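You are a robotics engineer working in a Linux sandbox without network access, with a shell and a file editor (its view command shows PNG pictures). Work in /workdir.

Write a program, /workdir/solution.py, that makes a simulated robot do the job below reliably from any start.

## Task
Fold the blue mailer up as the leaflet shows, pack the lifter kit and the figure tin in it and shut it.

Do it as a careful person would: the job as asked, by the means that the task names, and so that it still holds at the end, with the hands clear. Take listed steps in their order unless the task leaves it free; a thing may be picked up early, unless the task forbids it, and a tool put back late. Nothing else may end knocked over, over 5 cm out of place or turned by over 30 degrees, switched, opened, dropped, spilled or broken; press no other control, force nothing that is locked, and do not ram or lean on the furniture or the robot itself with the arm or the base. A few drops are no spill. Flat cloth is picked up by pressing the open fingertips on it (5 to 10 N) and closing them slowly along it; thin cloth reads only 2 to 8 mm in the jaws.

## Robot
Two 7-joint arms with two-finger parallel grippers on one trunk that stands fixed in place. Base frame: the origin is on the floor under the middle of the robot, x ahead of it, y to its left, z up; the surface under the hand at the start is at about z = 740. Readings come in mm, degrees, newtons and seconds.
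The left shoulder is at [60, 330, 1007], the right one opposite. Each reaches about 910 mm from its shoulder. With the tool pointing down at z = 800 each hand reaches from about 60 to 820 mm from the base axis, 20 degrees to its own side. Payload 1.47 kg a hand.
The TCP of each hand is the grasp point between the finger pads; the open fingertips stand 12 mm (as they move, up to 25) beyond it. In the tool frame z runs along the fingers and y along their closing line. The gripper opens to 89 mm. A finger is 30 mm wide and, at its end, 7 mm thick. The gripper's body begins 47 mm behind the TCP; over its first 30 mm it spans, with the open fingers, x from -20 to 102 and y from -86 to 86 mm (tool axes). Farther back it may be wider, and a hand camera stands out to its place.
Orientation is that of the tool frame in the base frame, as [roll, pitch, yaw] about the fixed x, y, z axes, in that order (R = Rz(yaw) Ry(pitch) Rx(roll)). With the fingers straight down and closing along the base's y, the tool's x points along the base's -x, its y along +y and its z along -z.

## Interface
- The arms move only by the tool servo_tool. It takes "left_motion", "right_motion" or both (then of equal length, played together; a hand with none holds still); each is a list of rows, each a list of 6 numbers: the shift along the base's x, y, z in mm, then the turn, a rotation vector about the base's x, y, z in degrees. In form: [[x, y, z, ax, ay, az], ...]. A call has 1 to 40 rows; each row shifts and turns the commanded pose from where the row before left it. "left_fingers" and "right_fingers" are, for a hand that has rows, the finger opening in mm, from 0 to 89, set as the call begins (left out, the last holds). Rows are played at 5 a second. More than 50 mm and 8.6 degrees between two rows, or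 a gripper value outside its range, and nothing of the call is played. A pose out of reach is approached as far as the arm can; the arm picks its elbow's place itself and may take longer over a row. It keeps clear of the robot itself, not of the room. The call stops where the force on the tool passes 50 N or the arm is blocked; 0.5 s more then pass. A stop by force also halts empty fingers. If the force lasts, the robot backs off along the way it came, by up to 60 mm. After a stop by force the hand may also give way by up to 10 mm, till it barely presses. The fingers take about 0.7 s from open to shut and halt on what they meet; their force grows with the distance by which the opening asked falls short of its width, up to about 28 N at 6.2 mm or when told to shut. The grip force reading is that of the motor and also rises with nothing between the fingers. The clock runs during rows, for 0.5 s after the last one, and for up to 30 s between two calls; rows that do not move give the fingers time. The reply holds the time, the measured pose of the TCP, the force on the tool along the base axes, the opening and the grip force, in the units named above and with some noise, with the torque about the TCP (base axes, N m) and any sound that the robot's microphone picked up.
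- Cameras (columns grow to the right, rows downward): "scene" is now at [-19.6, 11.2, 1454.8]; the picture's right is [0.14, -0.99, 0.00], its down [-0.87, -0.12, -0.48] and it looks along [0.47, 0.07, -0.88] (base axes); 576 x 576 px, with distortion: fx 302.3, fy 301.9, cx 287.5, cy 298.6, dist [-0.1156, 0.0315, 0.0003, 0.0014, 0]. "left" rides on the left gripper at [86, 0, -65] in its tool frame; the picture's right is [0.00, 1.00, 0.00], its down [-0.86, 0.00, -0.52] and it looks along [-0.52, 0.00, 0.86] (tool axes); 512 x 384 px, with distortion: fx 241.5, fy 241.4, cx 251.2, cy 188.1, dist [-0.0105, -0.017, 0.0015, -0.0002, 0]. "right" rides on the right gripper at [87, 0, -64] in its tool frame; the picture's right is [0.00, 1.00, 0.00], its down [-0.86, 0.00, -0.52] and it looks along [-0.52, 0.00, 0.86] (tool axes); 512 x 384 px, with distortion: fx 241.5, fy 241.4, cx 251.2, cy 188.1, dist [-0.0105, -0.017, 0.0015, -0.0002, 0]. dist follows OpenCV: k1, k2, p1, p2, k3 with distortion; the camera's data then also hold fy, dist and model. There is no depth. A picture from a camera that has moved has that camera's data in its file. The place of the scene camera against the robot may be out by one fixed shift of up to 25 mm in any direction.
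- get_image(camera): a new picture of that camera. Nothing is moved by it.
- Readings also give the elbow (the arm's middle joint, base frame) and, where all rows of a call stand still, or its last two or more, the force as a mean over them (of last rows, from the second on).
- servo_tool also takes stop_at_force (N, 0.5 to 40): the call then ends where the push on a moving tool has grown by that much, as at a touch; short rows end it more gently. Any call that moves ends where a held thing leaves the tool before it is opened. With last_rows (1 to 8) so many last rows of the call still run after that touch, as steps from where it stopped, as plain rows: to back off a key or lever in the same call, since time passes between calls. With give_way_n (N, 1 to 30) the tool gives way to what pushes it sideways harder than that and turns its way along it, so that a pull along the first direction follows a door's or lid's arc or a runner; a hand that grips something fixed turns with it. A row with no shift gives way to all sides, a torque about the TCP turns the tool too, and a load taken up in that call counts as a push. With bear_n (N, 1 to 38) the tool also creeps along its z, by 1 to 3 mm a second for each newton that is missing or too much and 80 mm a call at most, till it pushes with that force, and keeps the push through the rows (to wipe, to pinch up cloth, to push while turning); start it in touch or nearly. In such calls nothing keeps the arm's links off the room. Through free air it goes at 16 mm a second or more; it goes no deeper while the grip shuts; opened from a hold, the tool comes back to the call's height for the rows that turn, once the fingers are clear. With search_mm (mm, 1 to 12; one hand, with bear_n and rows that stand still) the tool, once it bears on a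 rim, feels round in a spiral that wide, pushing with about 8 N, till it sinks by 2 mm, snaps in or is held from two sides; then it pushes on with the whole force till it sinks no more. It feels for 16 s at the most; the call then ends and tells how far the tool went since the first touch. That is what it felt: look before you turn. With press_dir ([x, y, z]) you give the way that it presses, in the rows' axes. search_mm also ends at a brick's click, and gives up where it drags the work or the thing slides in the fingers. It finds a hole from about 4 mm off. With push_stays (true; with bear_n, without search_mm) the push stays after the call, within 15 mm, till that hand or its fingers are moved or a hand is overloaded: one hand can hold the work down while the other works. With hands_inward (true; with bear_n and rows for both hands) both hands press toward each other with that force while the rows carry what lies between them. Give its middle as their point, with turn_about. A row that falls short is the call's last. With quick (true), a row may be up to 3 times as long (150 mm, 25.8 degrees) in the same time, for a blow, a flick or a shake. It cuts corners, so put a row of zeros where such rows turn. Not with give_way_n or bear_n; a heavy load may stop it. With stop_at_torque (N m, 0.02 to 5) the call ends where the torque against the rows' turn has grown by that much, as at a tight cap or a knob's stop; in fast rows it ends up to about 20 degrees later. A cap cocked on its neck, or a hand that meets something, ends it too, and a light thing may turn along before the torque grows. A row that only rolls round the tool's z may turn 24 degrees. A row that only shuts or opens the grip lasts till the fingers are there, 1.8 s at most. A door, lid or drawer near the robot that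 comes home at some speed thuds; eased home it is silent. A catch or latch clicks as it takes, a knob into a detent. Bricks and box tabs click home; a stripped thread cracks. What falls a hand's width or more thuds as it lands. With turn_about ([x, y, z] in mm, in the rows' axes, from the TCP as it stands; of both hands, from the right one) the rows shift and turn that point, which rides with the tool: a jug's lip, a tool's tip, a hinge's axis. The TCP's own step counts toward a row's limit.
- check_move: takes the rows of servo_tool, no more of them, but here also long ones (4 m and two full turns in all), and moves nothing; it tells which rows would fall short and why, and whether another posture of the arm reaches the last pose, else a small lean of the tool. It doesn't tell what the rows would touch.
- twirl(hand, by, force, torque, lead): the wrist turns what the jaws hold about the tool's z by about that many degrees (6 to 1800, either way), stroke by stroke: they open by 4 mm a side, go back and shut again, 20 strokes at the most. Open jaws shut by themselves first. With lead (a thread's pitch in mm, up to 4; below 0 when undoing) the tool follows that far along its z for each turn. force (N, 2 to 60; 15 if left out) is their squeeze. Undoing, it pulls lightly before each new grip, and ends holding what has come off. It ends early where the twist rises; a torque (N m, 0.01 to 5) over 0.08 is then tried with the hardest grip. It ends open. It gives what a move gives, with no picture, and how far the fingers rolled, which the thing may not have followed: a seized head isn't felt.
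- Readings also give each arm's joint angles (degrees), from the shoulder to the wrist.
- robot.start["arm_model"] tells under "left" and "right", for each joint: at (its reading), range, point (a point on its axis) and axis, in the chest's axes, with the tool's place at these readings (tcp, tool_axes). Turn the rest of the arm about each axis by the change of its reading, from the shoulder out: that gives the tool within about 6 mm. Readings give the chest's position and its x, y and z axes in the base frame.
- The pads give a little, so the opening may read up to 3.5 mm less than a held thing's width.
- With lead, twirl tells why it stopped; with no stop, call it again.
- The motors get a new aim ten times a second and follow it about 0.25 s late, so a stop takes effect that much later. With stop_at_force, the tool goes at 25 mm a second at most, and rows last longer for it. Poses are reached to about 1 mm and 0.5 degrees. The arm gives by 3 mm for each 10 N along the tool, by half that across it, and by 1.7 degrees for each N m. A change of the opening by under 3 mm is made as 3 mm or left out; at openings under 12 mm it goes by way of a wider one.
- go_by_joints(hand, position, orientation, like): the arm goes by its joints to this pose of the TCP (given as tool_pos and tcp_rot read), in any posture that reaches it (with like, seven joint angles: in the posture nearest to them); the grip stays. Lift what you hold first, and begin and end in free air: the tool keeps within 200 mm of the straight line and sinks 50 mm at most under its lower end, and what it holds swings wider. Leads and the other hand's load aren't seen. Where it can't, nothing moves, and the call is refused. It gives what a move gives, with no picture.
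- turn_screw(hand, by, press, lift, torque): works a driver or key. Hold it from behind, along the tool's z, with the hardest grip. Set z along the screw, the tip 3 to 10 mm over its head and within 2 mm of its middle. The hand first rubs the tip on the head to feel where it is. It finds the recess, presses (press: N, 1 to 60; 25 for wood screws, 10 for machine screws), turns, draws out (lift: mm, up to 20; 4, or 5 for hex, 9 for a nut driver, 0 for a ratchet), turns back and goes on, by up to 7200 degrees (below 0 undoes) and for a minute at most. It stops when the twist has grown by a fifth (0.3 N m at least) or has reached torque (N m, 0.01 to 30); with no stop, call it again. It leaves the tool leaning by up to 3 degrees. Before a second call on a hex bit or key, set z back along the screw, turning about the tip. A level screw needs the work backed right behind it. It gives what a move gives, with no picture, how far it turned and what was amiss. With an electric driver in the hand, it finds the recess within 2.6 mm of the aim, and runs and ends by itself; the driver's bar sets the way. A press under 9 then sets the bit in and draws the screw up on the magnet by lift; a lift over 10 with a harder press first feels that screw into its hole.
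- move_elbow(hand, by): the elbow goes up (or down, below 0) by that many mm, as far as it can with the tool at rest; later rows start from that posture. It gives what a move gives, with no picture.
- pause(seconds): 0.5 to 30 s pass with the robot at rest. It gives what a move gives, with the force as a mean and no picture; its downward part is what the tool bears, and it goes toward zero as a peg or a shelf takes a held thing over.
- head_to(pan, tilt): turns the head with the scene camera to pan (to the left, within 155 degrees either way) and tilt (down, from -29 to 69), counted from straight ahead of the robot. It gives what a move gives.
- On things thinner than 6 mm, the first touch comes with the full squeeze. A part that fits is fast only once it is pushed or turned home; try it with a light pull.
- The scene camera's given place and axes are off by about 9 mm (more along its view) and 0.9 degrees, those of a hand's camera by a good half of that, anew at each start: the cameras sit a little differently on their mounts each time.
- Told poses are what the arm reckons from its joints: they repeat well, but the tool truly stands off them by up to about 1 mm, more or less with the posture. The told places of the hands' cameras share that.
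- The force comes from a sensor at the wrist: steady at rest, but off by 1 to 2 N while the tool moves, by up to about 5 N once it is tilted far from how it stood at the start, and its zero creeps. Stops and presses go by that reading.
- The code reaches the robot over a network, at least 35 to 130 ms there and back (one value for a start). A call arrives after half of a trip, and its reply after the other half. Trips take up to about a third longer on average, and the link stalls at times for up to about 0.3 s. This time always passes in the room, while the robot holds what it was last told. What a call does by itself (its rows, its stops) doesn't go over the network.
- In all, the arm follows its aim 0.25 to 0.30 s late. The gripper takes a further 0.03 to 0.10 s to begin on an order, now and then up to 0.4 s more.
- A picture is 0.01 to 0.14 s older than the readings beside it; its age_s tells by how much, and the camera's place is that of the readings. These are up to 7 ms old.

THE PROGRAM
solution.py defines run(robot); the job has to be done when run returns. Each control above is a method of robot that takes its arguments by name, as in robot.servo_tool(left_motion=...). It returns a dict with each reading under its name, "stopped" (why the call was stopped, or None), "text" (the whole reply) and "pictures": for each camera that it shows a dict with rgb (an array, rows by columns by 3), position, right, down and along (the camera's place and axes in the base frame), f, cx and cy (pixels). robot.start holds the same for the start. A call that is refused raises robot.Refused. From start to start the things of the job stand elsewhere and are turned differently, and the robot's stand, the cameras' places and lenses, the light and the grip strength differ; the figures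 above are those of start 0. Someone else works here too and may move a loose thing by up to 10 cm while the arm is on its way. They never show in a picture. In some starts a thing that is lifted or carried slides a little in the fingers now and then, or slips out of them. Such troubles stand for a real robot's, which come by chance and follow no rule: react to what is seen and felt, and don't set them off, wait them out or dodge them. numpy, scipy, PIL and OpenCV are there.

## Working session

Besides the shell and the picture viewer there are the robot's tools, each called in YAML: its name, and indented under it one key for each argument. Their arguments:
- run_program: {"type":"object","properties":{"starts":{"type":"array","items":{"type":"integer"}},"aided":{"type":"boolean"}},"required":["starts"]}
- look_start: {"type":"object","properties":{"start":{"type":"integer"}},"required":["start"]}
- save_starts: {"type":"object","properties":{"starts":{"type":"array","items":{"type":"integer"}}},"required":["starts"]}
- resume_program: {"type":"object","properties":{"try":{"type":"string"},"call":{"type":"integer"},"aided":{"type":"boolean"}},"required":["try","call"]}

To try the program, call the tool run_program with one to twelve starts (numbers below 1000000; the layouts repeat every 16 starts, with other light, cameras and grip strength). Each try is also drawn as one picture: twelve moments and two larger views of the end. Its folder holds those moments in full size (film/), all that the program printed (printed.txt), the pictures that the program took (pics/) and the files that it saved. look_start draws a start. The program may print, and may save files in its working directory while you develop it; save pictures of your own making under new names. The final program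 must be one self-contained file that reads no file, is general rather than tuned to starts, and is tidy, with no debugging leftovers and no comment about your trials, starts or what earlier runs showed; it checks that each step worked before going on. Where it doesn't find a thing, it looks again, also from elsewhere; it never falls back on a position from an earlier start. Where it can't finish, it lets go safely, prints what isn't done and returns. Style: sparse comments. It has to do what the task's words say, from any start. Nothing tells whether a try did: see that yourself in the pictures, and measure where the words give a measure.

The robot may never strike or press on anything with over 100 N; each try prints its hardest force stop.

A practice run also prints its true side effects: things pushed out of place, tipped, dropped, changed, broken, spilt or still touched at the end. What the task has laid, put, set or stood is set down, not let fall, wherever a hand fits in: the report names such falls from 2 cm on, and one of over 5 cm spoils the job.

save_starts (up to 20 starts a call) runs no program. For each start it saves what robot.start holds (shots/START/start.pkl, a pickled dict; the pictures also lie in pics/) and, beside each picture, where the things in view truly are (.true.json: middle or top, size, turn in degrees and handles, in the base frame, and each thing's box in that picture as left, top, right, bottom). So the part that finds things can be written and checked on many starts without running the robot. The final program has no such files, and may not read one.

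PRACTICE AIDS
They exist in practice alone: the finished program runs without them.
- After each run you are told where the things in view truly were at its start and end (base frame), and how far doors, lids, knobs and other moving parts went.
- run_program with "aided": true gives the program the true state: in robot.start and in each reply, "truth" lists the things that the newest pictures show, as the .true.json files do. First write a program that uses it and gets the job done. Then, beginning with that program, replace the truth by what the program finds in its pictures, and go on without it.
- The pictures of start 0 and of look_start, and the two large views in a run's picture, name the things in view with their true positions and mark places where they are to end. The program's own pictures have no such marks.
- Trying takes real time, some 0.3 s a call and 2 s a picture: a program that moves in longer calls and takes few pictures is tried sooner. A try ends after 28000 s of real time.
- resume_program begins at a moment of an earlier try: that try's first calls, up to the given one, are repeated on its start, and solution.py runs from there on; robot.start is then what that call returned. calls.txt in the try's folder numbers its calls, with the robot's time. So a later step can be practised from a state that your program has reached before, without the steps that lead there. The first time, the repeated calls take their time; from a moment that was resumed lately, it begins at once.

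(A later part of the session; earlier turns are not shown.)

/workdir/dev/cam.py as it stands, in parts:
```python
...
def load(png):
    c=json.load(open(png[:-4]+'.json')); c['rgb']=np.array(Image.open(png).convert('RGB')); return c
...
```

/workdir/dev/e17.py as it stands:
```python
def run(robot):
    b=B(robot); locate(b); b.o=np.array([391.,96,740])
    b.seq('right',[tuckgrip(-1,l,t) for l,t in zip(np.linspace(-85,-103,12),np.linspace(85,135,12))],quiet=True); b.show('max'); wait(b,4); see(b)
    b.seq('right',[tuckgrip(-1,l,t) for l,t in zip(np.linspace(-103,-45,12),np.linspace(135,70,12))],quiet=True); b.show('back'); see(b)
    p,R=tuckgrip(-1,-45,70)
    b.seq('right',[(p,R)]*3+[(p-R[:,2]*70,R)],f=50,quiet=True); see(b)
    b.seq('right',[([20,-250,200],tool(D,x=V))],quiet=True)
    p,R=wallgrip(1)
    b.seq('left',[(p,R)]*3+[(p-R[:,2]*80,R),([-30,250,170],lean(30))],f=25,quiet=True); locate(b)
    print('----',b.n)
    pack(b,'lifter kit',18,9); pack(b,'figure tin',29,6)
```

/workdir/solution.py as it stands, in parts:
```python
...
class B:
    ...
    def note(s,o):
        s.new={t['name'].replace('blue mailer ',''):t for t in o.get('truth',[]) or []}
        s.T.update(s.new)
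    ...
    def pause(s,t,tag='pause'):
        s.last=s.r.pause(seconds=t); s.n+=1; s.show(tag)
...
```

View /tmp/m.png

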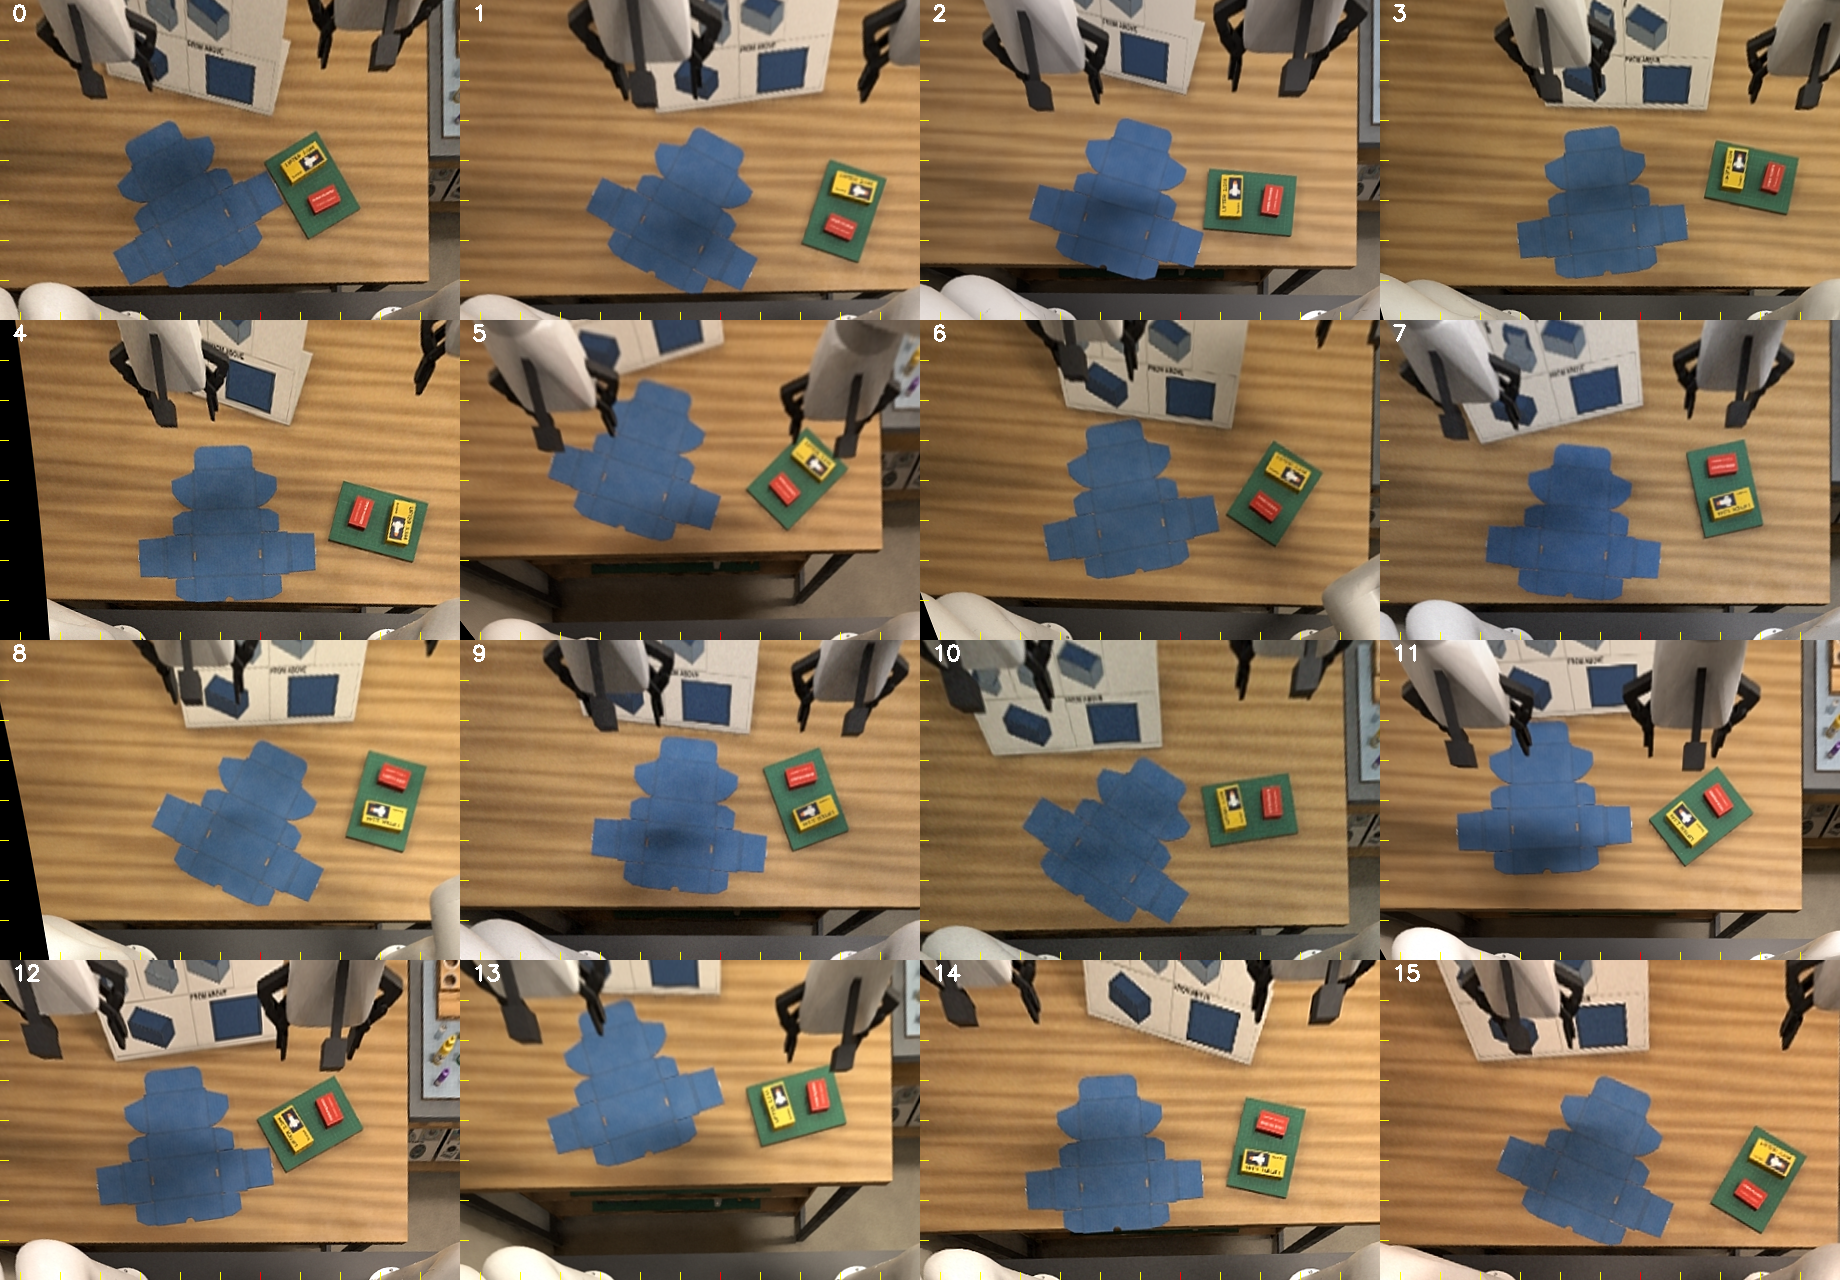

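```bash
cd /workdir; grep -h TEXT runs/*/printed.txt | sed 's/[0-9.]\+/N/g' | sort | uniq -c | sort -rn | cut -c1-330 | head -30; python3 - <<'E'
import pickle
d=pickle.load(open('/workdir/shots/3/start.pkl','rb'))
print([k for k in d]); print({k:(v if k!='rgb' else v.shape) for k,v in d['pictures']['left'].items()}); print(d['arm_model']['right']['range'])
import json
for s in range(16):
    d=pickle.load(open(f'/workdir/shots/{s}/start.pkl','rb')); p=d['pictures']
    print(s,d['left_tool_pos'],d['right_tool_pos'],d['left_tcp_rot'],d['head pan, tilt'],d['chest position'],round(p['scene']['f']),round(p['left']['f']),json.load(open(f'/workdir/shots/{s}/pics/000_scene.true.json'))['things'][0]['foot_top_z'])
E
```

```text
      1    TEXT ['stops so far: N, the hardest at N N']
      1    TEXT ['stops so far: N, the hardest at N N', 'stopped in row N (left hand): the force on the tool passed its limit at N N (the readings are from after the stop); the commanded pose is now the measured one']
      1    TEXT ['stopped in row N (right hand): the held thing left the tool; the commanded pose is now the measured one']
      1    TEXT ['right hand out of reach, approached as far as the arm can: row N (row N: the arm would meet the other arm; short by N mm and N degrees)']
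      1    TEXT ['right hand out of reach, approached as far as the arm can: row N (row N: the arm would meet the other arm; short by N mm and N degrees)', "right joints allow a turn about the tool's z of: [N, -N]"]
      1    TEXT ['left hand out of reach, approached as far as the arm can: row N (row N: the arm would meet the other arm; short by N mm and N degrees)', "left joints allow a turn about the tool's z of: [N, -N]"]
      1    TEXT ['heard: click']
      1    TEXT ['heard: click', 'stopped in row N (right hand): the held thing left the tool; the commanded pose is now the measured one']
['stopped', 'text', 'time_s', 'left_tool_pos', 'left_tcp_rot', 'left_ft_force', 'left_moment', 'left_gripper_width', 'left_grip_force', 'left_joint angles', 'left_elbow', 'right_tool_pos', 'right_tcp_rot', 'right_ft_force', 'right_moment', 'right_gripper_width', 'right_grip_force', 'right_joint angles', 'right_elbow', 'chest position', 'chest axes', 'head pan, tilt', 'pictures', 'arm_model']
{'position': array([ 362.4,  112.2, 1074. ]), 'right': array([-5.0e-04,  1.0e+00, -1.7e-03]), 'down': array([0.8563, 0.0013, 0.5165]), 'along': array([ 0.5165, -0.0011, -0.8563]), 'f': 241.5, 'cx': 251.2, 'cy': 188.1, 'fy': 241.4, 'dist': array([-0.0105, -0.017 ,  0.0015, -0.0002,  0.    ]), 'model': 'radial', 'age_s': 0.091, 'rgb': (384, 512, 3)}
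[[-175.0, 175.0], [-116.0, 118.0], [-175.0, 175.0], [-3.0, 181.0], [-175.0, 175.0], [-95.0, 178.0], [-175.0, 175.0]]
0 [470.9, 235.1, 978.5] [439.9, -142.7, 1041.1] [180.0, 0.1, -180.0] [7.8, 61.4] [0.1, 0.2, 1007.0] 302 242 [740.0, 743.0]
1 [386.1, 65.8, 1067.2] [378.7, -266.4, 1067.0] [180.0, 0.0, -179.9] [-9.2, 64.6] [-0.2, 0.0, 1007.1] 287 242 [740.0, 743.0]
2 [416.8, 200.0, 1011.4] [376.6, -107.7, 1072.3] [-180.0, 0.0, 179.9] [6.1, 62.3] [-0.0, -0.1, 1007.0] 345 242 [740.0, 743.0]
3 [448.9, 112.6, 1009.0] [464.3, -259.7, 984.2] [180.0, 0.0, -180.0] [-10.9, 60.4] [-0.0, 0.0, 1007.0] 299 242 [740.0, 743.0]
4 [447.5, 118.3, 973.8] [424.4, -297.2, 1048.4] [179.9, 0.0, -179.9] [-17.4, 60.6] [-0.1, -0.1, 1007.1] 341 242 [740.0, 743.0]
5 [415.3, 204.4, 1042.1] [422.3, -188.8, 1011.3] [-180.0, 0.0, 180.0] [-6.4, 42.9] [-0.0, -0.1, 1007.0] 266 242 [740.0, 743.0]
6 [446.3, 123.5, 1054.6] [579.8, -283.0, 990.2] [180.0, 0.0, -179.9] [-12.2, 53.3] [-0.0, -0.1, 1007.0] 290 242 [740.0, 743.0]
7 [432.0, 270.0, 996.1] [446.7, -120.4, 1000.9] [-180.0, 0.0, -179.9] [5.7, 50.6] [-0.0, 0.1, 1007.1] 328 242 [740.0, 743.0]
8 [454.1, 90.1, 1030.4] [528.9, -302.8, 1030.3] [-180.0, 0.0, -179.9] [-14.0, 57.9] [-0.2, 0.1, 1007.0] 342 242 [740.0, 743.0]
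9 [440.8, 141.1, 1016.7] [475.8, -196.8, 973.5] [180.0, 0.0, -180.0] [-0.7, 65.3] [-0.0, -0.1, 1006.9] 335 242 [740.0, 743.0]
10 [405.2, 224.8, 1076.5] [440.9, -140.3, 1054.4] [-180.0, 0.0, -179.9] [4.3, 60.6] [-0.0, -0.0, 1007.0] 259 242 [740.0, 743.0]
11 [406.9, 220.4, 1028.3] [384.8, -71.4, 1053.7] [180.0, 0.1, -180.0] [0.3, 51.8] [0.1, -0.0, 1007.1] 324 242 [740.0, 743.0]
12 [393.3, 244.4, 1066.3] [383.1, -82.1, 1058.8] [-180.0, 0.2, 180.0] [8.4, 53.7] [-0.1, -0.0, 1006.9] 314 242 [740.0, 743.0]
13 [405.7, 222.5, 1082.3] [436.0, -155.7, 1000.1] [180.0, -0.1, -179.9] [2.7, 53.4] [0.0, 0.0, 1007.1] 303 242 [740.0, 743.0]
14 [469.1, 247.6, 1034.3] [428.8, -174.6, 1065.3] [-180.0, 0.0, 179.9] [1.8, 55.8] [-0.1, -0.1, 1006.9] 269 242 [740.0, 743.0]
15 [476.5, 139.2, 973.6] [375.3, -271.3, 1082.4] [-179.8, 0.1, 180.0] [-10.0, 62.5] [0.0, -0.1, 1006.9] 261 242 [740.0, 743.0]
```

```bash
mkdir -p /workdir/src; cd /workdir; df -h /workdir | tail -1; cat > src/a_head.py <<'E'
"""Folds the blue mailer, packs the lifter kit and the figure tin in it and shuts it.

Poses are (position, rotation) pairs in the mailer's frame: the origin lies on the table under
the middle of its floor, u runs toward the lid, v to the left, z up. A side is +1 (left) or -1.
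"""
import cv2
import numpy as np
from scipy.spatial.transform import Rotation

U, V, Z = np.eye(3)
LEFT, RIGHT = 1, -1
HAND = {LEFT: "left", RIGHT: "right"}
TABLE = 740.0

# The mailer, mm: half the floor, then wall, lid and tuck flap from crease to crease.
DEPTH, WIDTH, WALL, LID, TUCK = 51.5, 88.2, 63.2, 99.6, 56.2
SKIN = 1.5
RIM = SKIN + WALL


class Failed(Exception):
    pass


def sin(deg):
    return np.sin(np.radians(deg))


def cos(deg):
    return np.cos(np.radians(deg))


def vec(*parts):
    return np.array(parts, float)


def turn(axis, deg):
    return Rotation.from_rotvec(np.radians(deg) * np.asarray(axis, float)).as_matrix()


def sweep(start, end, step):
    return np.linspace(start, end, max(1, int(np.ceil(abs(end - start) / step))) + 1)[1:]


def swing(pose, pivot, axis, deg):
    rotation = turn(axis, deg)
    return pivot + rotation @ (pose[0] - pivot), rotation @ pose[1]


def shifted(pose, *by):
    return pose[0] + vec(*by), pose[1]


def backed(pose, by):
    return pose[0] - by * pose[1][:, 2], pose[1]


def pointing(camera, side=0, back=0):
    """Fingers down, the camera toward `camera`, the wrist leant toward +v (side) and +u (back)."""
    x = camera / np.linalg.norm(camera)
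    return turn(U, -side) @ turn(V, back) @ np.c_[x, np.cross(x, Z), -Z]


def tip(point, rotation, opening=0, finger=0, across=0, beyond=0):
    """The pose that puts the end of one finger (+1, -1), or the middle of both, at a point."""
    length = np.sqrt(55 ** 2 - (opening / 2 - 9) ** 2) - 29.9
    return vec(*point) - rotation @ vec(across, finger * opening / 2, length - beyond), rotation


E
cat > src/c_arms.py <<'E'
class Arms:
    """Plays paths of poses given in the mailer's frame."""

    def __init__(self, robot):
        self.robot = robot
        self.reply = robot.start
        self.origin, self.axes = vec(0, 0, TABLE), np.eye(3)
        self.aim = {side: self.measured(side) for side in HAND}
        self.clicked = self.short = False

    def measured(self, side):
        angles = self.reply[HAND[side] + "_tcp_rot"]
        return (vec(*self.reply[HAND[side] + "_tool_pos"]),
                Rotation.from_euler("xyz", angles, degrees=True).as_matrix())

    def local(self, pose):
        return self.axes.T @ (pose[0] - self.origin), self.axes.T @ pose[1]

    def pose(self, side):
        return self.local(self.aim[side])

    def position(self, side):
        return self.local(self.measured(side))[0]

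    def force(self, side):
        return self.axes.T @ self.reply[HAND[side] + "_ft_force"]

    def opening(self, side):
        return self.reply[HAND[side] + "_gripper_width"]

    def rows(self, paths, step):
        rows = {side: [] for side in paths}
        for k in range(max(map(len, paths.values()))):
            legs = {}
            for side, path in paths.items():
                position, rotation = path[min(k, len(path) - 1)]
                old, new = self.aim[side], (self.origin + self.axes @ position, self.axes @ rotation)
                legs[side] = np.r_[new[0] - old[0], Rotation.from_matrix(new[1] @ old[1].T).as_rotvec(degrees=True)]
                self.aim[side] = new
            size = max(max(np.linalg.norm(leg[:3]) / step, np.linalg.norm(leg[3:]) / 8) for leg in legs.values())
            count = max(1, int(np.ceil(size - 1e-6)))
            for side, leg in legs.items():
                rows[side] += [(leg / count).tolist()] * count
        return rows

    def play(self, paths, fingers=None, step=40, **options):
        """Returns whether the paths were played to their end."""
        rows = self.rows(paths, step)
        options.update({HAND[side] + "_fingers": float(width) for side, width in (fingers or {}).items()})
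        for first in range(0, max(map(len, rows.values())), 40):
            motion = {HAND[side] + "_motion": part[first:first + 40] for side, part in rows.items()}
            self.reply = self.robot.servo_tool(**motion, **options)
            self.clicked |= "click" in str(self.reply.get("heard"))
            self.short = "out of reach" in self.reply["text"]
            if self.reply["stopped"] or self.short or "bear_n" in options:
                self.aim.update({side: self.measured(side) for side in paths})
                return not (self.reply["stopped"] or self.short)
        return True

    def move(self, side, path, fingers=None, **options):
        return self.play({side: path}, None if fingers is None else {side: fingers}, **options)

    def nudge(self, side, *by, **options):
        return self.move(side, [shifted(self.pose(side), *by)], **options)

    def travel(self, paths, fingers=None):
        """A move that ends in free air, where the measured pose is the commanded one."""
        done = self.play(paths, fingers)
        self.aim.update({side: self.measured(side) for side in paths})
        return done

    def fly(self, side, path, fingers=None):
        return self.travel({side: path}, None if fingers is None else {side: fingers})

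    def grip(self, side, width):
        self.move(side, [self.pose(side)] * 4, width)
        return self.opening(side)

    def touch(self, side, depth, force=2):
        """Goes down slowly; returns whether it met something."""
        return not self.nudge(side, 0, 0, -depth, step=1.5, stop_at_force=force)

    def bear(self, side, force):
        self.nudge(side, 0, 0, 0, bear_n=force, push_stays=True, press_dir=[0, 0, -1])

    def wait(self, seconds):
        self.reply = self.robot.pause(seconds=seconds)


E
cat > src/d_steps.py <<'E'
def rest_pose(side):
    return vec(-20, 200 * side, 260), pointing(-side * V, 55 * side)


def ready_pose(side):
    return vec(-24, 230 * side, 190), pointing(-U, 45 * side)


def front_grip(angle, sink=0):
    """Holds the front wall square, folded to an angle."""
    pivot = vec(-DEPTH, 0, SKIN - sink)
    return swing((pivot + vec(0, -30, 59.4), pointing(V)), pivot, V, angle - 90)


def wall_grip(side, v=40, lean=45):
    """Holds the upright front wall from one side, out of the other hand's way."""
    return vec(-DEPTH, v * side, 60), pointing(-side * V, lean * side)


def tuck_grip(side, back=90, lid=0, tuck=0):
    pose = vec(DEPTH, 35 * side, 216), pointing(-side * V, 30 * side)
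    pose = swing(pose, vec(DEPTH, 0, RIM + LID), V, -tuck)
    pose = swing(pose, vec(DEPTH, 0, RIM), V, -lid)
    return swing(pose, vec(DEPTH, 0, SKIN), V, 90 - back)


def flap_push(side, root, toward, angle, radius, gap=0):
    """A shut finger against a flap that swings on an upright crease, from sideways to `toward` u."""
    along = vec(toward * sin(angle), side * cos(angle), 0)
    normal = vec(-toward * cos(angle), side * sin(angle), 0)
    offset = SKIN + 15 * abs(normal[0]) + 4.6 * abs(normal[1]) + gap
    return tip(root + radius * along + offset * normal, pointing(-U, 45 * side))


def lid_point(lid, back_from_tuck, gap=0):
    """A point on the lid's outer face."""
    along, normal = vec(-sin(lid), 0, cos(lid)), vec(cos(lid), 0, sin(lid))
    return vec(DEPTH, -15, RIM) + (LID - back_from_tuck) * along + (SKIN + gap) * normal


def lid_push(lid, back_from_tuck, opening, tilt=0, gap=0):
    """The rear finger of the open jaws on the lid."""
    rotation = turn(V, -tilt) @ pointing(V)
    return tip(lid_point(lid, back_from_tuck, gap), rotation, opening, np.sign(rotation[0, 1]))


def lid_wedge(lid, tuck):
    """One fingertip on the lid and one on the tuck flap: the pose and the opening."""
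    along, normal = vec(-sin(lid + tuck), 0, cos(lid + tuck)), vec(cos(lid + tuck), 0, sin(lid + tuck))
    span = lid_point(lid, 38) - (lid_point(lid, 0, -SKIN) + 30 * along + SKIN * normal)
    opening = np.linalg.norm(span)
    return lid_push(lid, 38, opening, np.degrees(np.arctan2(span[2], span[0]))), opening


class Job:
    def __init__(self, robot):
        self.arms = Arms(robot)
        self.eyes = Eyes(robot)
        self.angles = self.eyes.angles

    def look(self, *hinges):
        self.eyes.track(hinges)
        self.arms.origin, self.arms.axes = self.eyes.frame()

    def rest(self, *sides):
        self.arms.travel({side: [rest_pose(side)] for side in sides})

    def pin(self, side, point, rotation, force):
        arms = self.arms
        arms.fly(side, [tip(point + 30 * Z, rotation), tip(point + 9 * Z, rotation)], 0)
        if not arms.touch(side, 16):
            raise Failed("the card is not under the finger")
        arms.bear(side, force)

    def pinch(self, side, pose, opening):
        self.arms.fly(side, [shifted(backed(pose, 70), 0, 0, 20), backed(pose, 55)], opening)
        self.arms.move(side, [pose])
        if not 1.5 < self.arms.grip(side, 0) < 5.5:
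            raise Failed("the card is not in the jaws")

    def let_go(self, side, opening):
        self.arms.grip(side, opening)
        away = backed(self.arms.pose(side), 70)
        self.arms.fly(side, [away, (vec(away[0][0], 170 * side, 270), away[1]), rest_pose(side)])

    def survey(self):
        arms = self.arms
        wide = {side: [(vec(270, 380 * side, 330), pointing(-side * V, 30 * side))] for side in HAND}
        arms.travel(wide, {LEFT: 89, RIGHT: 89})
        self.eyes.find_blank()
        arms.origin, arms.axes = self.eyes.frame()
        square = arms.axes.T
        for side in HAND:
            for camera, tilt, height in ((-side * V, 31, 340), (-U - side * V / 3, 15, 300), (U - side * V / 2, 10, 300)):
                upright = square @ pointing(camera)
                rotation = turn(upright[:, 1], tilt) @ upright
                eye = vec(20, 0, 0) - height * rotation @ vec(-0.52, 0, 0.86)
                arms.fly(side, [(eye - rotation @ vec(86, 0, -65), rotation)])
                self.eyes.collect(HAND[side])
            arms.fly(side, [(vec(0, 150 * side, 260), square @ pointing(-side * V)),
                            arms.local((vec(270, 380 * side, TABLE + 330), pointing(-side * V, 30 * side)))])
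        self.eyes.calibrate()
        self.rest(LEFT, RIGHT)
        self.look()

    def pry_front_edge(self, table):
        """Lifts the front edge by pushing on it with the side of a fingertip."""
        arms, rotation = self.arms, turn(V, 3) @ pointing(V)
        edge = -DEPTH - WALL
        start = tip((edge - 11, -30, table + 4), rotation)
        arms.fly(RIGHT, [shifted(start, 0, 0, 8), start])
        if not arms.touch(RIGHT, 6.5, 1.5):
            arms.nudge(RIGHT, 0, 0, start[0][2] - 3.3 - arms.position(RIGHT)[2])
        slack = arms.force(RIGHT)[0]
        arms.nudge(RIGHT, 8, 0, 0, step=2)
        for _ in range(6):
            if slack - arms.force(RIGHT)[0] > 4:
                break
            arms.nudge(RIGHT, 2, 0, 0, step=1)
        foot, reach = arms.pose(RIGHT), 2 * DEPTH + WALL
        arms.move(RIGHT, [shifted(foot, reach * (1 - cos(a)) + 1.2 * np.sqrt(a), 0, reach * sin(a))
                          for a in np.r_[0.3, 0.7, 1.2, 2:36]], step=8)
        arms.fly(RIGHT, [shifted(arms.pose(RIGHT), -12, 0, 0), shifted(arms.pose(RIGHT), -25, 0, 0)])

    def fold_front_wall(self):
        arms, reach = self.arms, 2 * DEPTH + WALL
        leaning = pointing(U, 40, 15)
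        arms.travel({LEFT: [(vec(60, 110, 170), pointing(-V)), (vec(85, 30, 100), leaning)],
                     RIGHT: [(vec(-150, -90, 170), pointing(V)), (vec(-130, -30, 100), pointing(V))]},
                    {LEFT: 0, RIGHT: 0})
        self.look()
        self.pin(LEFT, vec(92, -20, 0), leaning, 10)
        above = tip((-100, -30, 9), turn(V, 3) @ pointing(V))
        arms.fly(RIGHT, [shifted(above, 0, 0, 20), above])
        arms.touch(RIGHT, 12)
        table = arms.position(RIGHT)[2] - above[0][2] + 9 - 2 * SKIN
        arms.nudge(RIGHT, 0, 0, 8)
        self.pry_front_edge(table)
        arms.bear(LEFT, 20)
        self.eyes.rise = 10
        self.look("rise")

        def under(angle):
            rotation = turn(V, np.interp(angle, [50, 80], [-20, -10])) @ pointing(V)
            point = DEPTH - (reach - 3) * cos(angle), -30, SKIN + reach * sin(angle)
            return tip(point, rotation, 60, -1, beyond=np.interp(angle, [7, 40, 80], [15, 11, 24]))

        def holding(floor):
            pose = front_grip(np.interp(floor, [45, 80], [90, 80]))
            return shifted(pose, 2 * DEPTH * (1 - cos(floor)), 0, 2 * DEPTH * sin(floor))

        arms.move(RIGHT, [shifted(under(7), -15, 0, 50), shifted(under(7), -15, 0, 0), under(7)], 60)
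        arms.move(RIGHT, [under(a) for a in sweep(7, 80, 3)])
        arms.move(RIGHT, [holding(80)] * 4, 0, step=8)
        if not 1.5 < arms.opening(RIGHT) < 5.5:
            raise Failed("the front wall is not in the jaws")
        arms.wait(2)
        arms.move(RIGHT, [holding(a) for a in sweep(80, 45, 4)])
        arms.fly(LEFT, [shifted(arms.pose(LEFT), 0, 20, 40), (vec(70, 200, 160), leaning),
                        (vec(70, 230, 240), pointing(U - V, 40)), rest_pose(LEFT)])
        arms.move(RIGHT, [holding(a) for a in sweep(45, 0, 5)])
        self.eyes.rise = 0
        self.angles.update(front=90, back=33)
        self.look("back")
        self.slide_to(*self.eyes.clear_place())
        arms.move(RIGHT, [front_grip(a, np.interp(a, [138, 147], [0, 4]))
                          for a in np.r_[sweep(90, 138, 4), sweep(138, 147, 2)]])
        arms.wait(4)
        arms.move(RIGHT, [front_grip(a) for a in sweep(147, 87, 6)])
        self.let_go(RIGHT, 40)
        self.angles.update(front=86, back=30)
        self.look("front", "back")

    def slide_to(self, x, y, yaw):
        """Slides the mailer over the table by its front wall."""
        arms, held = self.arms, self.arms.pose(RIGHT)
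        start, goal = self.eyes.place, vec(x, y, yaw)
        aside = start + np.r_[arms.axes[:2, 1] * 20, 0]
        path = []
        for place in [aside] + [aside + (goal - aside) * k for k in sweep(0, 1, 0.1)]:
            axes = turn(Z, place[2])
            path.append(arms.local((vec(*place[:2], arms.origin[2]) + axes @ held[0], axes @ held[1])))
        arms.move(RIGHT, path, step=15)
        self.eyes.place = goal
        self.look("back")

    def fold_back_wall(self):
        arms = self.arms

        def behind(angle, radius=200):
            point = (DEPTH + radius * cos(angle) + SKIN * sin(angle), -20,
                     SKIN + radius * sin(angle) - SKIN * cos(angle))
            return tip(point, pointing(-U, 0, np.interp(radius, [60, 200], [15, 0])), across=15)

        leaning, now = pointing(-U, -40), self.angles["back"]
        end = DEPTH + (WALL + LID + TUCK) * cos(now) + 12
        arms.travel({RIGHT: [(vec(-10, -170, 110), leaning)],
                     LEFT: [(vec(150, 150, 260), pointing(-U - V)), tip((end, -20, 220), pointing(-U), across=15)]},
                    {LEFT: 0, RIGHT: 0})
        self.pin(RIGHT, vec(0, -138, 0), leaning, 18)
        inward = [behind(a, r) for a, r in zip(np.linspace(132, 140, 8), np.linspace(200, 55, 8))]
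        start = max(now - 15, 10)
        arms.move(LEFT, [tip((end, -20, 205 * sin(start)), pointing(-U), across=15)]
                  + [behind(a, np.interp(a, [15, 40], [205, 200])) for a in sweep(start, 132, 4)]
                  + inward + [behind(a, 55) for a in sweep(140, 149, 3)])
        arms.wait(4)
        arms.move(LEFT, inward[::-1] + [behind(a) for a in sweep(132, 75, 8)])
        arms.travel({LEFT: [(vec(140, 60, 290), pointing(-U)), (vec(100, 220, 290), pointing(-U - V)), rest_pose(LEFT)],
                     RIGHT: [shifted(arms.pose(RIGHT), 0, -10, 40), ready_pose(RIGHT), rest_pose(RIGHT)]})
        self.angles["back"] = 81
        self.look("front", "back")

    def fold_flap(self, side, root, toward, radii, over):
        def pushing(angle, gap=0):
            radius = np.interp(angle, [0, 60, 90, 137], radii)
            return flap_push(side, root, toward, angle, radius, gap)

        arms, start = self.arms, pushing(0, 14)
        arms.fly(side, [ready_pose(side), shifted(start, 0, 70 * side, 50), shifted(start, 0, 40 * side, 0)], 0)
        arms.move(side, [start])
        arms.move(side, [pushing(a) for a in np.r_[0, sweep(0, over, 6)]], step=8)
        arms.wait(3)
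        arms.fly(side, [pushing(a) for a in sweep(over, 84, 12)] + [shifted(pushing(84), 0, 60 * side, 35)])

    def fold_ears(self, side):
        self.pinch(-side, wall_grip(-side), 55)
        self.angles["front"] = 90
        self.look("back")
        for end, over in ((1, 163), (-1, 154)):
            self.fold_flap(side, vec(end * DEPTH, side * 85, 15), -end, [36, 28, 32, 43], over)
            self.arms.fly(side, [ready_pose(side)])
            self.angles["ear", side, end] = 85
        self.rest(side)
        self.look("back", ("ear", side, 1), ("ear", side, -1))
        self.let_go(-side, 50)
        self.look("front", "back")

    def hold_tuck(self, side):
        back = self.angles["back"]
        self.pinch(side, tuck_grip(side, back), 70)
        self.arms.move(side, [tuck_grip(side, a) for a in sweep(back, 90, 3)])
        self.angles["back"] = 89
        self.look()

    def roll_side(self, side, first):
        """Raises a side wall and rolls its inner wall over the ears; the other hand holds the tuck flap."""
        arms, leaning, upright = self.arms, pointing(-U, 45 * side), pointing(-U)

        def at(v, z, rotation, opening=0, finger=0):
            return tip((-24, side * v, z), rotation, opening, finger)

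        def raising(angle, opening=0):
            return at(WIDTH + 113 * cos(angle) + 5 * sin(angle),
                      SKIN + 113 * sin(angle) - 5 * cos(angle) * min(1, angle / 45), leaning, opening, -side)

        def rolling(angle):
            radius, gap = np.interp(angle, [90, 180], [50, 42]), np.interp(angle, [90, 180], [SKIN, 3])
            rotation = pointing(-U, side * np.interp(angle, [90, 170], [45, 0]))
            return at(WIDTH + radius * cos(angle) + gap * sin(angle),
                      RIM + radius * sin(angle) - gap * cos(angle), rotation, 50, -side)

        held = arms.pose(-side)
        pivot, roll = (220, 4.5) if first else (WIDTH, 6.5)
        arms.fly(side, [ready_pose(side), at(250, 70, leaning)], 0)
        arms.play({side: [at(250, 12, leaning)], -side: [swing(held, vec(0, -side * pivot, 0), U, side * roll)]}, step=15)
        arms.move(side, [at(200, 8, leaning)], step=15)
        arms.move(-side, [shifted(held, 0, 0, -2)], step=5)
        arms.move(side, [raising(a) for a in sweep(4, 75, 4)])
        arms.move(side, [raising(75, w) for w in (17, 34, 50)] + [raising(a, 50) for a in sweep(75, 84, 3)], 50)
        arms.move(side, [rolling(a) for a in sweep(80, 180, 4)])
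        arms.clicked = False
        arms.move(side, [at(v, z, upright, 50) for v, z in ((71, 40), (75, 30), (85, 20), (85, 10))], step=4)
        for v, width in ((83, 28), (83, 16), (85, 0)):
            arms.move(side, [at(v, 10, upright, 50)] * 4, width)
        thickness = arms.opening(side)
        arms.grip(side, 40)
        arms.fly(side, [at(85, 80, upright, 40)])
        arms.grip(side, 0)
        arms.move(side, [at(85, 71, upright)])
        arms.nudge(side, 0, 0, -11, step=1.5)
        arms.fly(side, [at(85, 110, upright), (vec(-24, 230 * side, 200), upright), rest_pose(side)])
        arms.move(-side, [held])
        self.angles.update({("outer", side): 90, ("top", side): 90, ("inner", side): 90, "front": 89,
                            ("ear", side, 1): 90, ("ear", side, -1): 90})
        self.look(("outer", side), ("inner", side))
        if not (arms.clicked and 7.5 < thickness < 12):
            raise Failed(f"the {HAND[side]} wall has not clicked home")

    def fold_wing(self, side):
        self.fold_flap(side, vec(DEPTH, side * 77, 122), -1, [42, 32, 36, 43], 159)
        self.rest(side)
        self.angles["wing", side] = 89
        self.look(("wing", side))

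    def lay_lid_back(self):
        """Bends the tuck flap in and the lid back, so that a hand fits into the box."""
        arms = self.arms
        self.pinch(LEFT, wall_grip(LEFT, 25, 15), 30)
        steps = [(-a, a) for a in sweep(0, 85, 4)] + [(-85 - 18 * k, 85 + 50 * k) for k in sweep(0, 1, 0.08)]
        arms.move(RIGHT, [tuck_grip(RIGHT, 90, *step) for step in steps])
        arms.wait(4)
        arms.move(RIGHT, [tuck_grip(RIGHT, 90, -103 + 56 * k, 135 - 63 * k) for k in sweep(0, 1, 0.08)])
        self.let_go(RIGHT, 50)
        self.let_go(LEFT, 25)
        self.angles.update(lid=-49, tuck=73)
        self.look("lid", "tuck")

    def pack(self, name, floor):
        arms, (_, width, height) = self.arms, GOODS[name]
        spot, heading = self.eyes.find_good(name)
        for _ in range(2):
            heading = (heading + 45) % 180 - 45
            rotation = arms.axes.T @ pointing(vec(cos(heading), sin(heading), 0))
            middle = arms.local((spot, rotation))[0]
            arms.fly(RIGHT, [tip((*middle[:2], 200), rotation), tip(middle + 70 * Z, rotation)], width + 24)
            spot, heading = self.eyes.find_good(name, near=True)
        lift = height - 10
        grasp = tip(middle + lift * Z, rotation, width)
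        arms.move(RIGHT, [shifted(grasp, 0, 0, 30), grasp], step=15)
        if abs(arms.grip(RIGHT, width - 5) - width) > 3.5:
            raise Failed(f"the {name} is not in the jaws")
        square = pointing(V)
        arms.move(RIGHT, [tip((*middle[:2], 95), rotation, width), tip((-20, min(middle[1], -200), 95), square, width),
                          tip((-20, -10, 95), square, width), tip((0, 0, 80), square, width)], step=25)
        self.look()
        arms.move(RIGHT, [tip((0, 0, floor + lift + 12), square, width)], step=10)
        arms.move(RIGHT, [tip((0, 0, max(18, floor + lift - 2)), square, width)], step=2, stop_at_force=3)
        arms.grip(RIGHT, width + 5)
        arms.move(RIGHT, [tip((0, 0, 80), square, width)], step=20)
        arms.fly(RIGHT, [tip((-25, -10, 110), square), tip((-25, -60, 230), square), rest_pose(RIGHT)])
        self.look("lid", "tuck")

    def hold_corner(self):
        """Presses on the left wall, with its outer edge nested between the fingertips."""
        arms, rotation = self.arms, pointing(-U, 60)

        def at(v, z):
            return tip((0, v, z), rotation, 10, np.sign(rotation[2, 1]))

        arms.fly(LEFT, [ready_pose(LEFT), at(150, 110), at(100, RIM + 4)], 10)
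        arms.move(LEFT, [at(82.7, RIM + 4)], step=4)
        if not arms.touch(LEFT, 7):
            raise Failed("the left wall is not under the finger")
        arms.bear(LEFT, 15)
        arms.wait(1)

    def shut(self):
        arms = self.arms

        def behind(lid, gap=0):
            point = lid_point(lid, 15) if lid > 0 else lid_point(lid, 0, -SKIN) + vec(2 + gap, 0, -15)
            return tip(point, pointing(-U), across=15)

        self.hold_corner()
        self.look("lid", "tuck")
        lid = self.angles["lid"]
        start = behind(lid, 14)
        arms.fly(RIGHT, [(vec(40, -150, 260), pointing(V - U)), (vec(*start[0][:2], 250), start[1]), start], 0)
        arms.move(RIGHT, [behind(a) for a in sweep(lid - 3, 76, 4)])
        arms.wait(3)
        arms.fly(RIGHT, [behind(a) for a in sweep(76, 15, 8)] + [shifted(behind(15), 0, 0, 70), rest_pose(RIGHT)])
        self.angles["lid"] = 31
        self.look("lid", "tuck")

        lid = min(self.angles["lid"], 40)
        start = lid_push(lid, 22, 80, gap=9)
        arms.fly(RIGHT, [shifted(start, 0, -60, 80), shifted(start, 0, 0, 50), start], 80)
        arms.move(RIGHT, [lid_push(lid + (48 - lid) * k, 22 + 16 * k, 80, -14 * k) for k in sweep(0, 1, 0.15)])
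        for tuck in (68, 85, 102, 118):
            pose, opening = lid_wedge(48, tuck)
            arms.move(RIGHT, [pose] * 2, opening)
        arms.move(RIGHT, [lid_wedge(a, 118)[0] for a in sweep(48, 68, 2)])
        pose, opening = lid_wedge(69, 100)
        arms.move(RIGHT, [pose] * 2, opening)
        arms.move(RIGHT, [lid_push(71, 38, 60)] * 2, 60)
        arms.move(RIGHT, [lid_push(a, 38, 60, -5) for a in sweep(71, 90, 2)], stop_at_force=10)
        arms.fly(RIGHT, [lid_push(90, 38, 60, gap=30)])
        arms.fly(RIGHT, [tip((-38, 0, RIM + 20), pointing(V))] * 3 + [tip((-38, 0, RIM + 8), pointing(V))], 0)
        arms.touch(RIGHT, 12, 6)
        arms.wait(2)
        arms.travel({RIGHT: [shifted(arms.pose(RIGHT), 0, 0, 60), (vec(-30, -150, 220), pointing(V)), rest_pose(RIGHT)],
                     LEFT: [shifted(arms.pose(LEFT), 0, 15, 20), ready_pose(LEFT), rest_pose(LEFT)]})
        self.angles.update(lid=91, tuck=89)
        self.look("lid")

    def work(self):
        self.survey()
        self.fold_front_wall()
        self.fold_back_wall()
        self.fold_ears(RIGHT)
        self.fold_ears(LEFT)
        self.hold_tuck(RIGHT)
        self.roll_side(LEFT, True)
        self.let_go(RIGHT, 70)
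        self.look("back")
        self.hold_tuck(LEFT)
        self.roll_side(RIGHT, False)
        self.fold_wing(RIGHT)
        self.let_go(LEFT, 70)
        self.look()
        self.hold_tuck(RIGHT)
        self.fold_wing(LEFT)
        self.lay_lid_back()
        self.pack("lifter kit", 3)
        self.pack("figure tin", 22)
        self.shut()


def run(robot):
    try:
        Job(robot).work()
    except Failed as trouble:
        print("Not done:", trouble)
E
cat > src/b_truth.py <<'E'
GOODS = {"lifter kit": (100, 52, 19), "figure tin": (70, 44, 17)}
class Eyes:
    def __init__(s, robot):
        s.robot=robot; s.angles={'front':0,'back':0,'lid':0,'tuck':0}; s.rise=0; s.T={}; s.place=np.zeros(3); s.flat=True
    def shot(s,cam):
        o=s.robot.get_image(camera=cam)
        for t in o['truth']: s.T[t['name'].replace('blue mailer ','')]=t
        return o
    def frame(s): return vec(*s.place[:2],TABLE),turn(Z,s.place[2])
    def truth(s):
        m=s.T['blue mailer']; yaw=m['yaw']+90; p=vec(*m['centre'])
        if s.rise:
            p=p-turn(Z,yaw)@vec(DEPTH*(1-cos(m['tilt'])),0,0)
        s.place=vec(p[0],p[1],yaw)
    def find_blank(s): s.shot('scene'); s.truth(); s.board=s.T.get('swap goods board'); s.start=s.place.copy()
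    def collect(s,cam): s.shot(cam)
    def calibrate(s): pass
    def track(s,hinges):
        for c in ('left','right','scene'): s.shot(c)
        s.truth()
        for h in hinges:
            if h!='rise': s.angles[h]=s.T[truth_name(h)]['now']
    def clear_place(s):
        L=[(329,153),(334,108),(335,181),(330,93),(303,73),(508,207),(370,131),(316,176),(369,71),(391,98),(357,179),(442,231),(353,183),(523,218),(342,149),(332,109)]
        G=[(330,250,-8),(335,110,-6),(360,260,-4),(335,110,-6),(330,110,-4),(420,150,-6),(350,170,-6),(340,160,-6),(380,110,-6),(385,110,-6),(370,220,-6),(370,230,-8),(330,230,-8),(430,170,-8),(370,170,-6),(345,110,-6)]
        return G[np.argmin(np.linalg.norm(np.array(L)-s.start[:2],axis=1))]
    def find_good(s,name,near=False):
        s.shot('right'); s.shot('scene'); t=s.T[name]
        return vec(*t['centre'][:2],t['centre'][2]-t['size'][2]/2+0.4),t['yaw']
E
cat > src/z_dev.py <<'E'


# ---- development shim ----
import sys, pickle, time
np.set_printoptions(precision=1, suppress=True, linewidth=200)
def truth_name(h):
    if isinstance(h,str): return {'front':'front wall','back':'back wall','lid':'lid','tuck':'tuck flap'}[h]
    s=HAND[h[1]]
    if h[0]=='ear': return f"{s} {'back' if h[2]>0 else 'front'} ear"
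    return s+' '+{'outer':'outer wall','top':'wall top','inner':'inner wall','wing':'lid wing'}[h[0]]
def short(k): return ''.join(w[0] for w in k.split()[:-1])+k.split()[-1][:3]
class Spy:
    def __init__(s,robot):
        s.r=robot; s.start=robot.start; s.Refused=robot.Refused; s.n=0; s.rec=[]; s.job=None; s.T={}; s.stamp={}
    def where(s):
        f=sys._getframe(2); w=[]
        while f:
            if f.f_locals.get('self').__class__.__name__=='Job': w.append(f'{f.f_code.co_name}:{f.f_lineno}')
            f=f.f_back
        return '<'.join(w[:2])
    def __getattr__(s,name):
        def call(**kw):
            o=getattr(s.r,name)(**kw); s.n+=1; w=s.where()
            if name=='get_image':
                T={t['name'].replace('blue mailer ',''):t for t in o.get('truth') or []}; s.T.update(T); s.stamp.update({k:s.n for k in T})
                s.rec.append(dict(n=s.n,cam=kw['camera'],where=w,truth=T,angles=dict(s.job.angles),place=np.array(s.job.eyes.place),reply={k:v for k,v in o.items() if k.startswith(('left_','right_'))}))
            elif name=='servo_tool':
                a=s.job.arms; t=''
                for side,h in HAND.items():
                    if h+'_motion' in kw:
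                        p=a.axes.T@(np.array(o[h+'_tool_pos'])-a.origin)
                        t+=f" {h[0]}{p} e{p-a.pose(side)[0]} F{a.axes.T@o[h+'_ft_force']} w{o[h+'_gripper_width']} j7={o[h+'_joint angles'][6]:.0f}"
                x=[l for l in o['text'].split('\n') if 'out of reach' in l or 'heard' in l]
                st=o['stopped'] and ('touch' if 'stop_at_force' in kw and 'limit' not in o['stopped'] and 'left the' not in o['stopped'] else '!!'+o['stopped'][:110])
                print(s.n,w,t,st or '',*['!!'+l[:200] if 'reach' in l else l for l in x])
            return o
        return call
_look=Job.look
def look(self,*h,**k):
    r=_look(self,*h,**k); s=self.arms.robot
    new={k:t for k,t in s.T.items() if s.stamp[k]>s.n-3}; m=new.get('blue mailer')
    err=m and np.r_[self.eyes.place[:2]-m['centre'][:2],self.eyes.place[2]-m['yaw']-90]
    print(s.n,'LOOK',sys._getframe(1).f_code.co_name,self.eyes.place,'err',err,'|',' '.join(f"{short(truth_name(k))}={self.angles[k]:.0f}" for k in h if k!='rise'),'| true',' '.join(f"{short(k)}={t['now']:.0f}" for k,t in sorted(new.items()) if 'now' in t and abs(t['now'])>1.5 and (abs(t['now']-90)>4.5 or any(truth_name(x)==k for x in h if x!='rise'))),m and m['tilt'] and f"tilt={m['tilt']}" or '')
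    return r
Job.look=look
_init=Job.__init__
def init(self,robot): robot.job=self; _init(self,robot)
Job.__init__=init
_run=run
def run(robot):
    s=Spy(robot)
    try: _run(s)
    finally: pickle.dump(s.rec,open('rec.pkl','wb')); print('.'*1500)
E
cat src/a_head.py src/b_truth.py src/c_arms.py src/d_steps.py src/z_dev.py > solution.py; python3 -c "
import solution as s, numpy as np
print(s.pointing(-s.U), s.pointing(s.V))
up=s.pointing(s.V); r=s.turn(up[:,1],31)@up; print(r@np.array([-.52,0,.86]))"
```

```text
/dev/vda        252G  1.8G   80G   3% /
[[-1.  0.  0.]
 [ 0.  1.  0.]
 [ 0.  0. -1.]] [[ 0.  1.  0.]
 [ 1.  0.  0.]
 [ 0.  0. -1.]]
[ 0. -0. -1.]
```

run_program:
  starts: [13]
  aided: true

```text
start 13: the program ran to its end; ended at 66 s after 49 calls; force stops 0; side effects: swap box back is still touched; picture: runs/048_start13/film.png
truly, at the start (base frame, mm): blue mailer middle [523.0, 218.0, 741.0], turned -74.0 degrees; lifter kit middle [513.0, -136.0, 759.0], turned 17.0 degrees; blue mailer inside top [526.0, 219.0, 743.0], turned -74.0 degrees; figure tin middle [537.0, -234.0, 758.0], turned 10.0 degrees; swap goods board middle [525.0, -185.0, 745.0], turned 14.0 degrees; blue mailer front wall middle [443.0, 195.0, 741.0], turned to 0.0 degrees (shut 90.0, open 0.0); blue mailer left front ear middle [415.0, 299.0, 741.0], turned to -0.0 degrees (shut 90.0, open 0.0); blue mailer right inner wall middle [575.0, 36.0, 741.0], turned to -0.0 degrees (shut 90.0, open 0.0); blue mailer right front ear middle [474.0, 92.0, 741.0], turned to -0.0 degrees (shut 90.0, open 0.0); blue mailer right wall top middle [565.0, 69.0, 741.0], turned to -0.0 degrees (shut 90.0, open 0.0); blue mailer left outer wall middle [490.0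, 333.0, 741.0], turned to -0.0 degrees (shut 90.0, open 0.0); blue mailer left wall top middle [480.0, 367.0, 741.0], turned to -0.0 degrees (shut 90.0, open 0.0); blue mailer right outer wall middle [556.0, 102.0, 741.0], turned to -0.0 degrees (shut 90.0, open 0.0); blue mailer left inner wall middle [471.0, 399.0, 741.0], turned to -0.0 degrees (shut 90.0, open 0.0); blue mailer back wall middle [603.0, 241.0, 741.0], turned to -0.0 degrees (shut 90.0, open 0.0); blue mailer left back ear middle [571.0, 344.0, 741.0], turned to 0.0 degrees (shut 90.0, open 0.0)
truly, at the end (base frame, mm): blue mailer middle [524.0, 218.0, 742.0], turned -74.0 degrees; lifter kit middle [513.0, -136.0, 759.0], turned 17.0 degrees; blue mailer inside top [527.0, 219.0, 743.0], turned -74.0 degrees; figure tin middle [537.0, -234.0, 758.0], turned 10.0 degrees; blue mailer back wall middle [603.0, 240.0, 741.0], turned to -0.0 degrees (shut 90.0, open 0.0); blue mailer lid middle [682.0, 263.0, 741.0], turned to 0.0 degrees (shut 90.0, open 0.0); blue mailer right back ear middle [632.0, 137.0, 742.0], turned to 0.1 degrees (shut 90.0, open 0.0); blue mailer left back ear middle [572.0, 343.0, 742.0], turned to 0.0 degrees (shut 90.0, open 0.0); blue mailer right lid wing middle [709.0, 167.0, 742.0], turned to 0.1 degrees (shut 90.0, open 0.0); blue mailer front wall middle [444.0, 195.0, 742.0], turned to -0.0 degrees (shut 90.0, open 0.0); blue mailer left lid wing middle [654.0, 359.0, 742.0], turned to 0.1 degrees (shut 90.0, open 0.0); blue mailer right front ear middle [475.0, 92.0, 742.0], turned to 0.0 degrees (shut 90.0, open 0.0); blue mailer tuck flap middle [756.0, 284.0, 742.0], turned to -0.0 degrees (shut 90.0, open 0.0); blue mailer right outer wall middle [557.0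, 102.0, 742.0], turned to 0.0 degrees (shut 90.0, open 0.0); blue mailer left outer wall middle [490.0, 333.0, 742.0], turned to -0.0 degrees (shut 90.0, open 0.0); blue mailer right wall top middle [566.0, 69.0, 742.0], turned to -0.0 degrees (shut 90.0, open 0.0)
truly, parts that move: blue mailer front wall turns from 90 (shut) to 0 (open) degrees: 0 at the start, 0 to 0 on the way, -0 at the end; blue mailer left front ear turns from 90 (shut) to 0 (open) degrees: -0 at the start, -0 to -0 on the way, -0 at the end; blue mailer right inner wall turns from 90 (shut) to 0 (open) degrees: -0 at the start, -0 to -0 on the way, -0 at the end; blue mailer right front ear turns from 90 (shut) to 0 (open) degrees: -0 at the start, -0 to -0 on the way, 0 at the end; blue mailer right wall top turns from 90 (shut) to 0 (open) degrees: -0 at the start, -0 to -0 on the way, -0 at the end; blue mailer left outer wall turns from 90 (shut) to 0 (open) degrees: -0 at the start, -0 to -0 on the way, -0 at the end; blue mailer left wall top turns from 90 (shut) to 0 (open) degrees: -0 at the start, -0 to -0 on the way, -0 at the end; blue mailer right outer wall turns from 90 (shut) to 0 (open) degrees: -0 at the start, -0 to -0 on the way, 0 at the end

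43 fold_front_wall:326<work:575  l[98.8 -5.  23.8] e[ 0.2 -0.3 -1.2] F[-5.1  3.5 16.2] w0.0 j7=-0 
46 LOOK fold_front_wall [523. 218.  16.] err [0. 0. 0.] |  | true  
47 fold_front_wall:339<work:575  r[-116.6  -50.3  111.1] e[-32.3 -20.3  73.5] F[ 0.1  0.3 -0.3] w60.1 j7=-9  !!right hand out of reach, approached as far as the arm can: row 2 (row 2: joint 1 at its end (1 is at the shoulder); short by 11.0 mm and 3.0 degrees)
48 fold_front_wall:340<work:575  r[-115.1  -50.6  108.3] e[-168.4  -20.6  -59.1] F[-0.1  0.2 -0.1] w60.1 j7=-9  !!right hand out of reach, approached as far as the arm can: row 1 (row 1: joint 1 at its end (1 is at the shoulder); short by 34.0 mm and 4.0 degrees)
49 fold_front_wall:341<work:575  r[-112.3  -51.1  109.3] e[-135.6  -21.1  -52.1] F[ 0.   0.4 -0.1] w0.0 j7=-9  !!right hand out of reach, approached as far as the arm can: row 1 (row 1: joint 1 at its end (1 is at the shoulder); short by 5.0 mm and 0.0 degrees)
Not done: the front wall is not in the jaws
..........................................................................................................................................................................................................................................................................................................................................................................................................................................................................................................................................................................................................................................................................................................................................................................................................................................................................................................................................................................................................................................................................................................................................................................................................................................................................................................................................................................................................................................................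..................................................................................................
```

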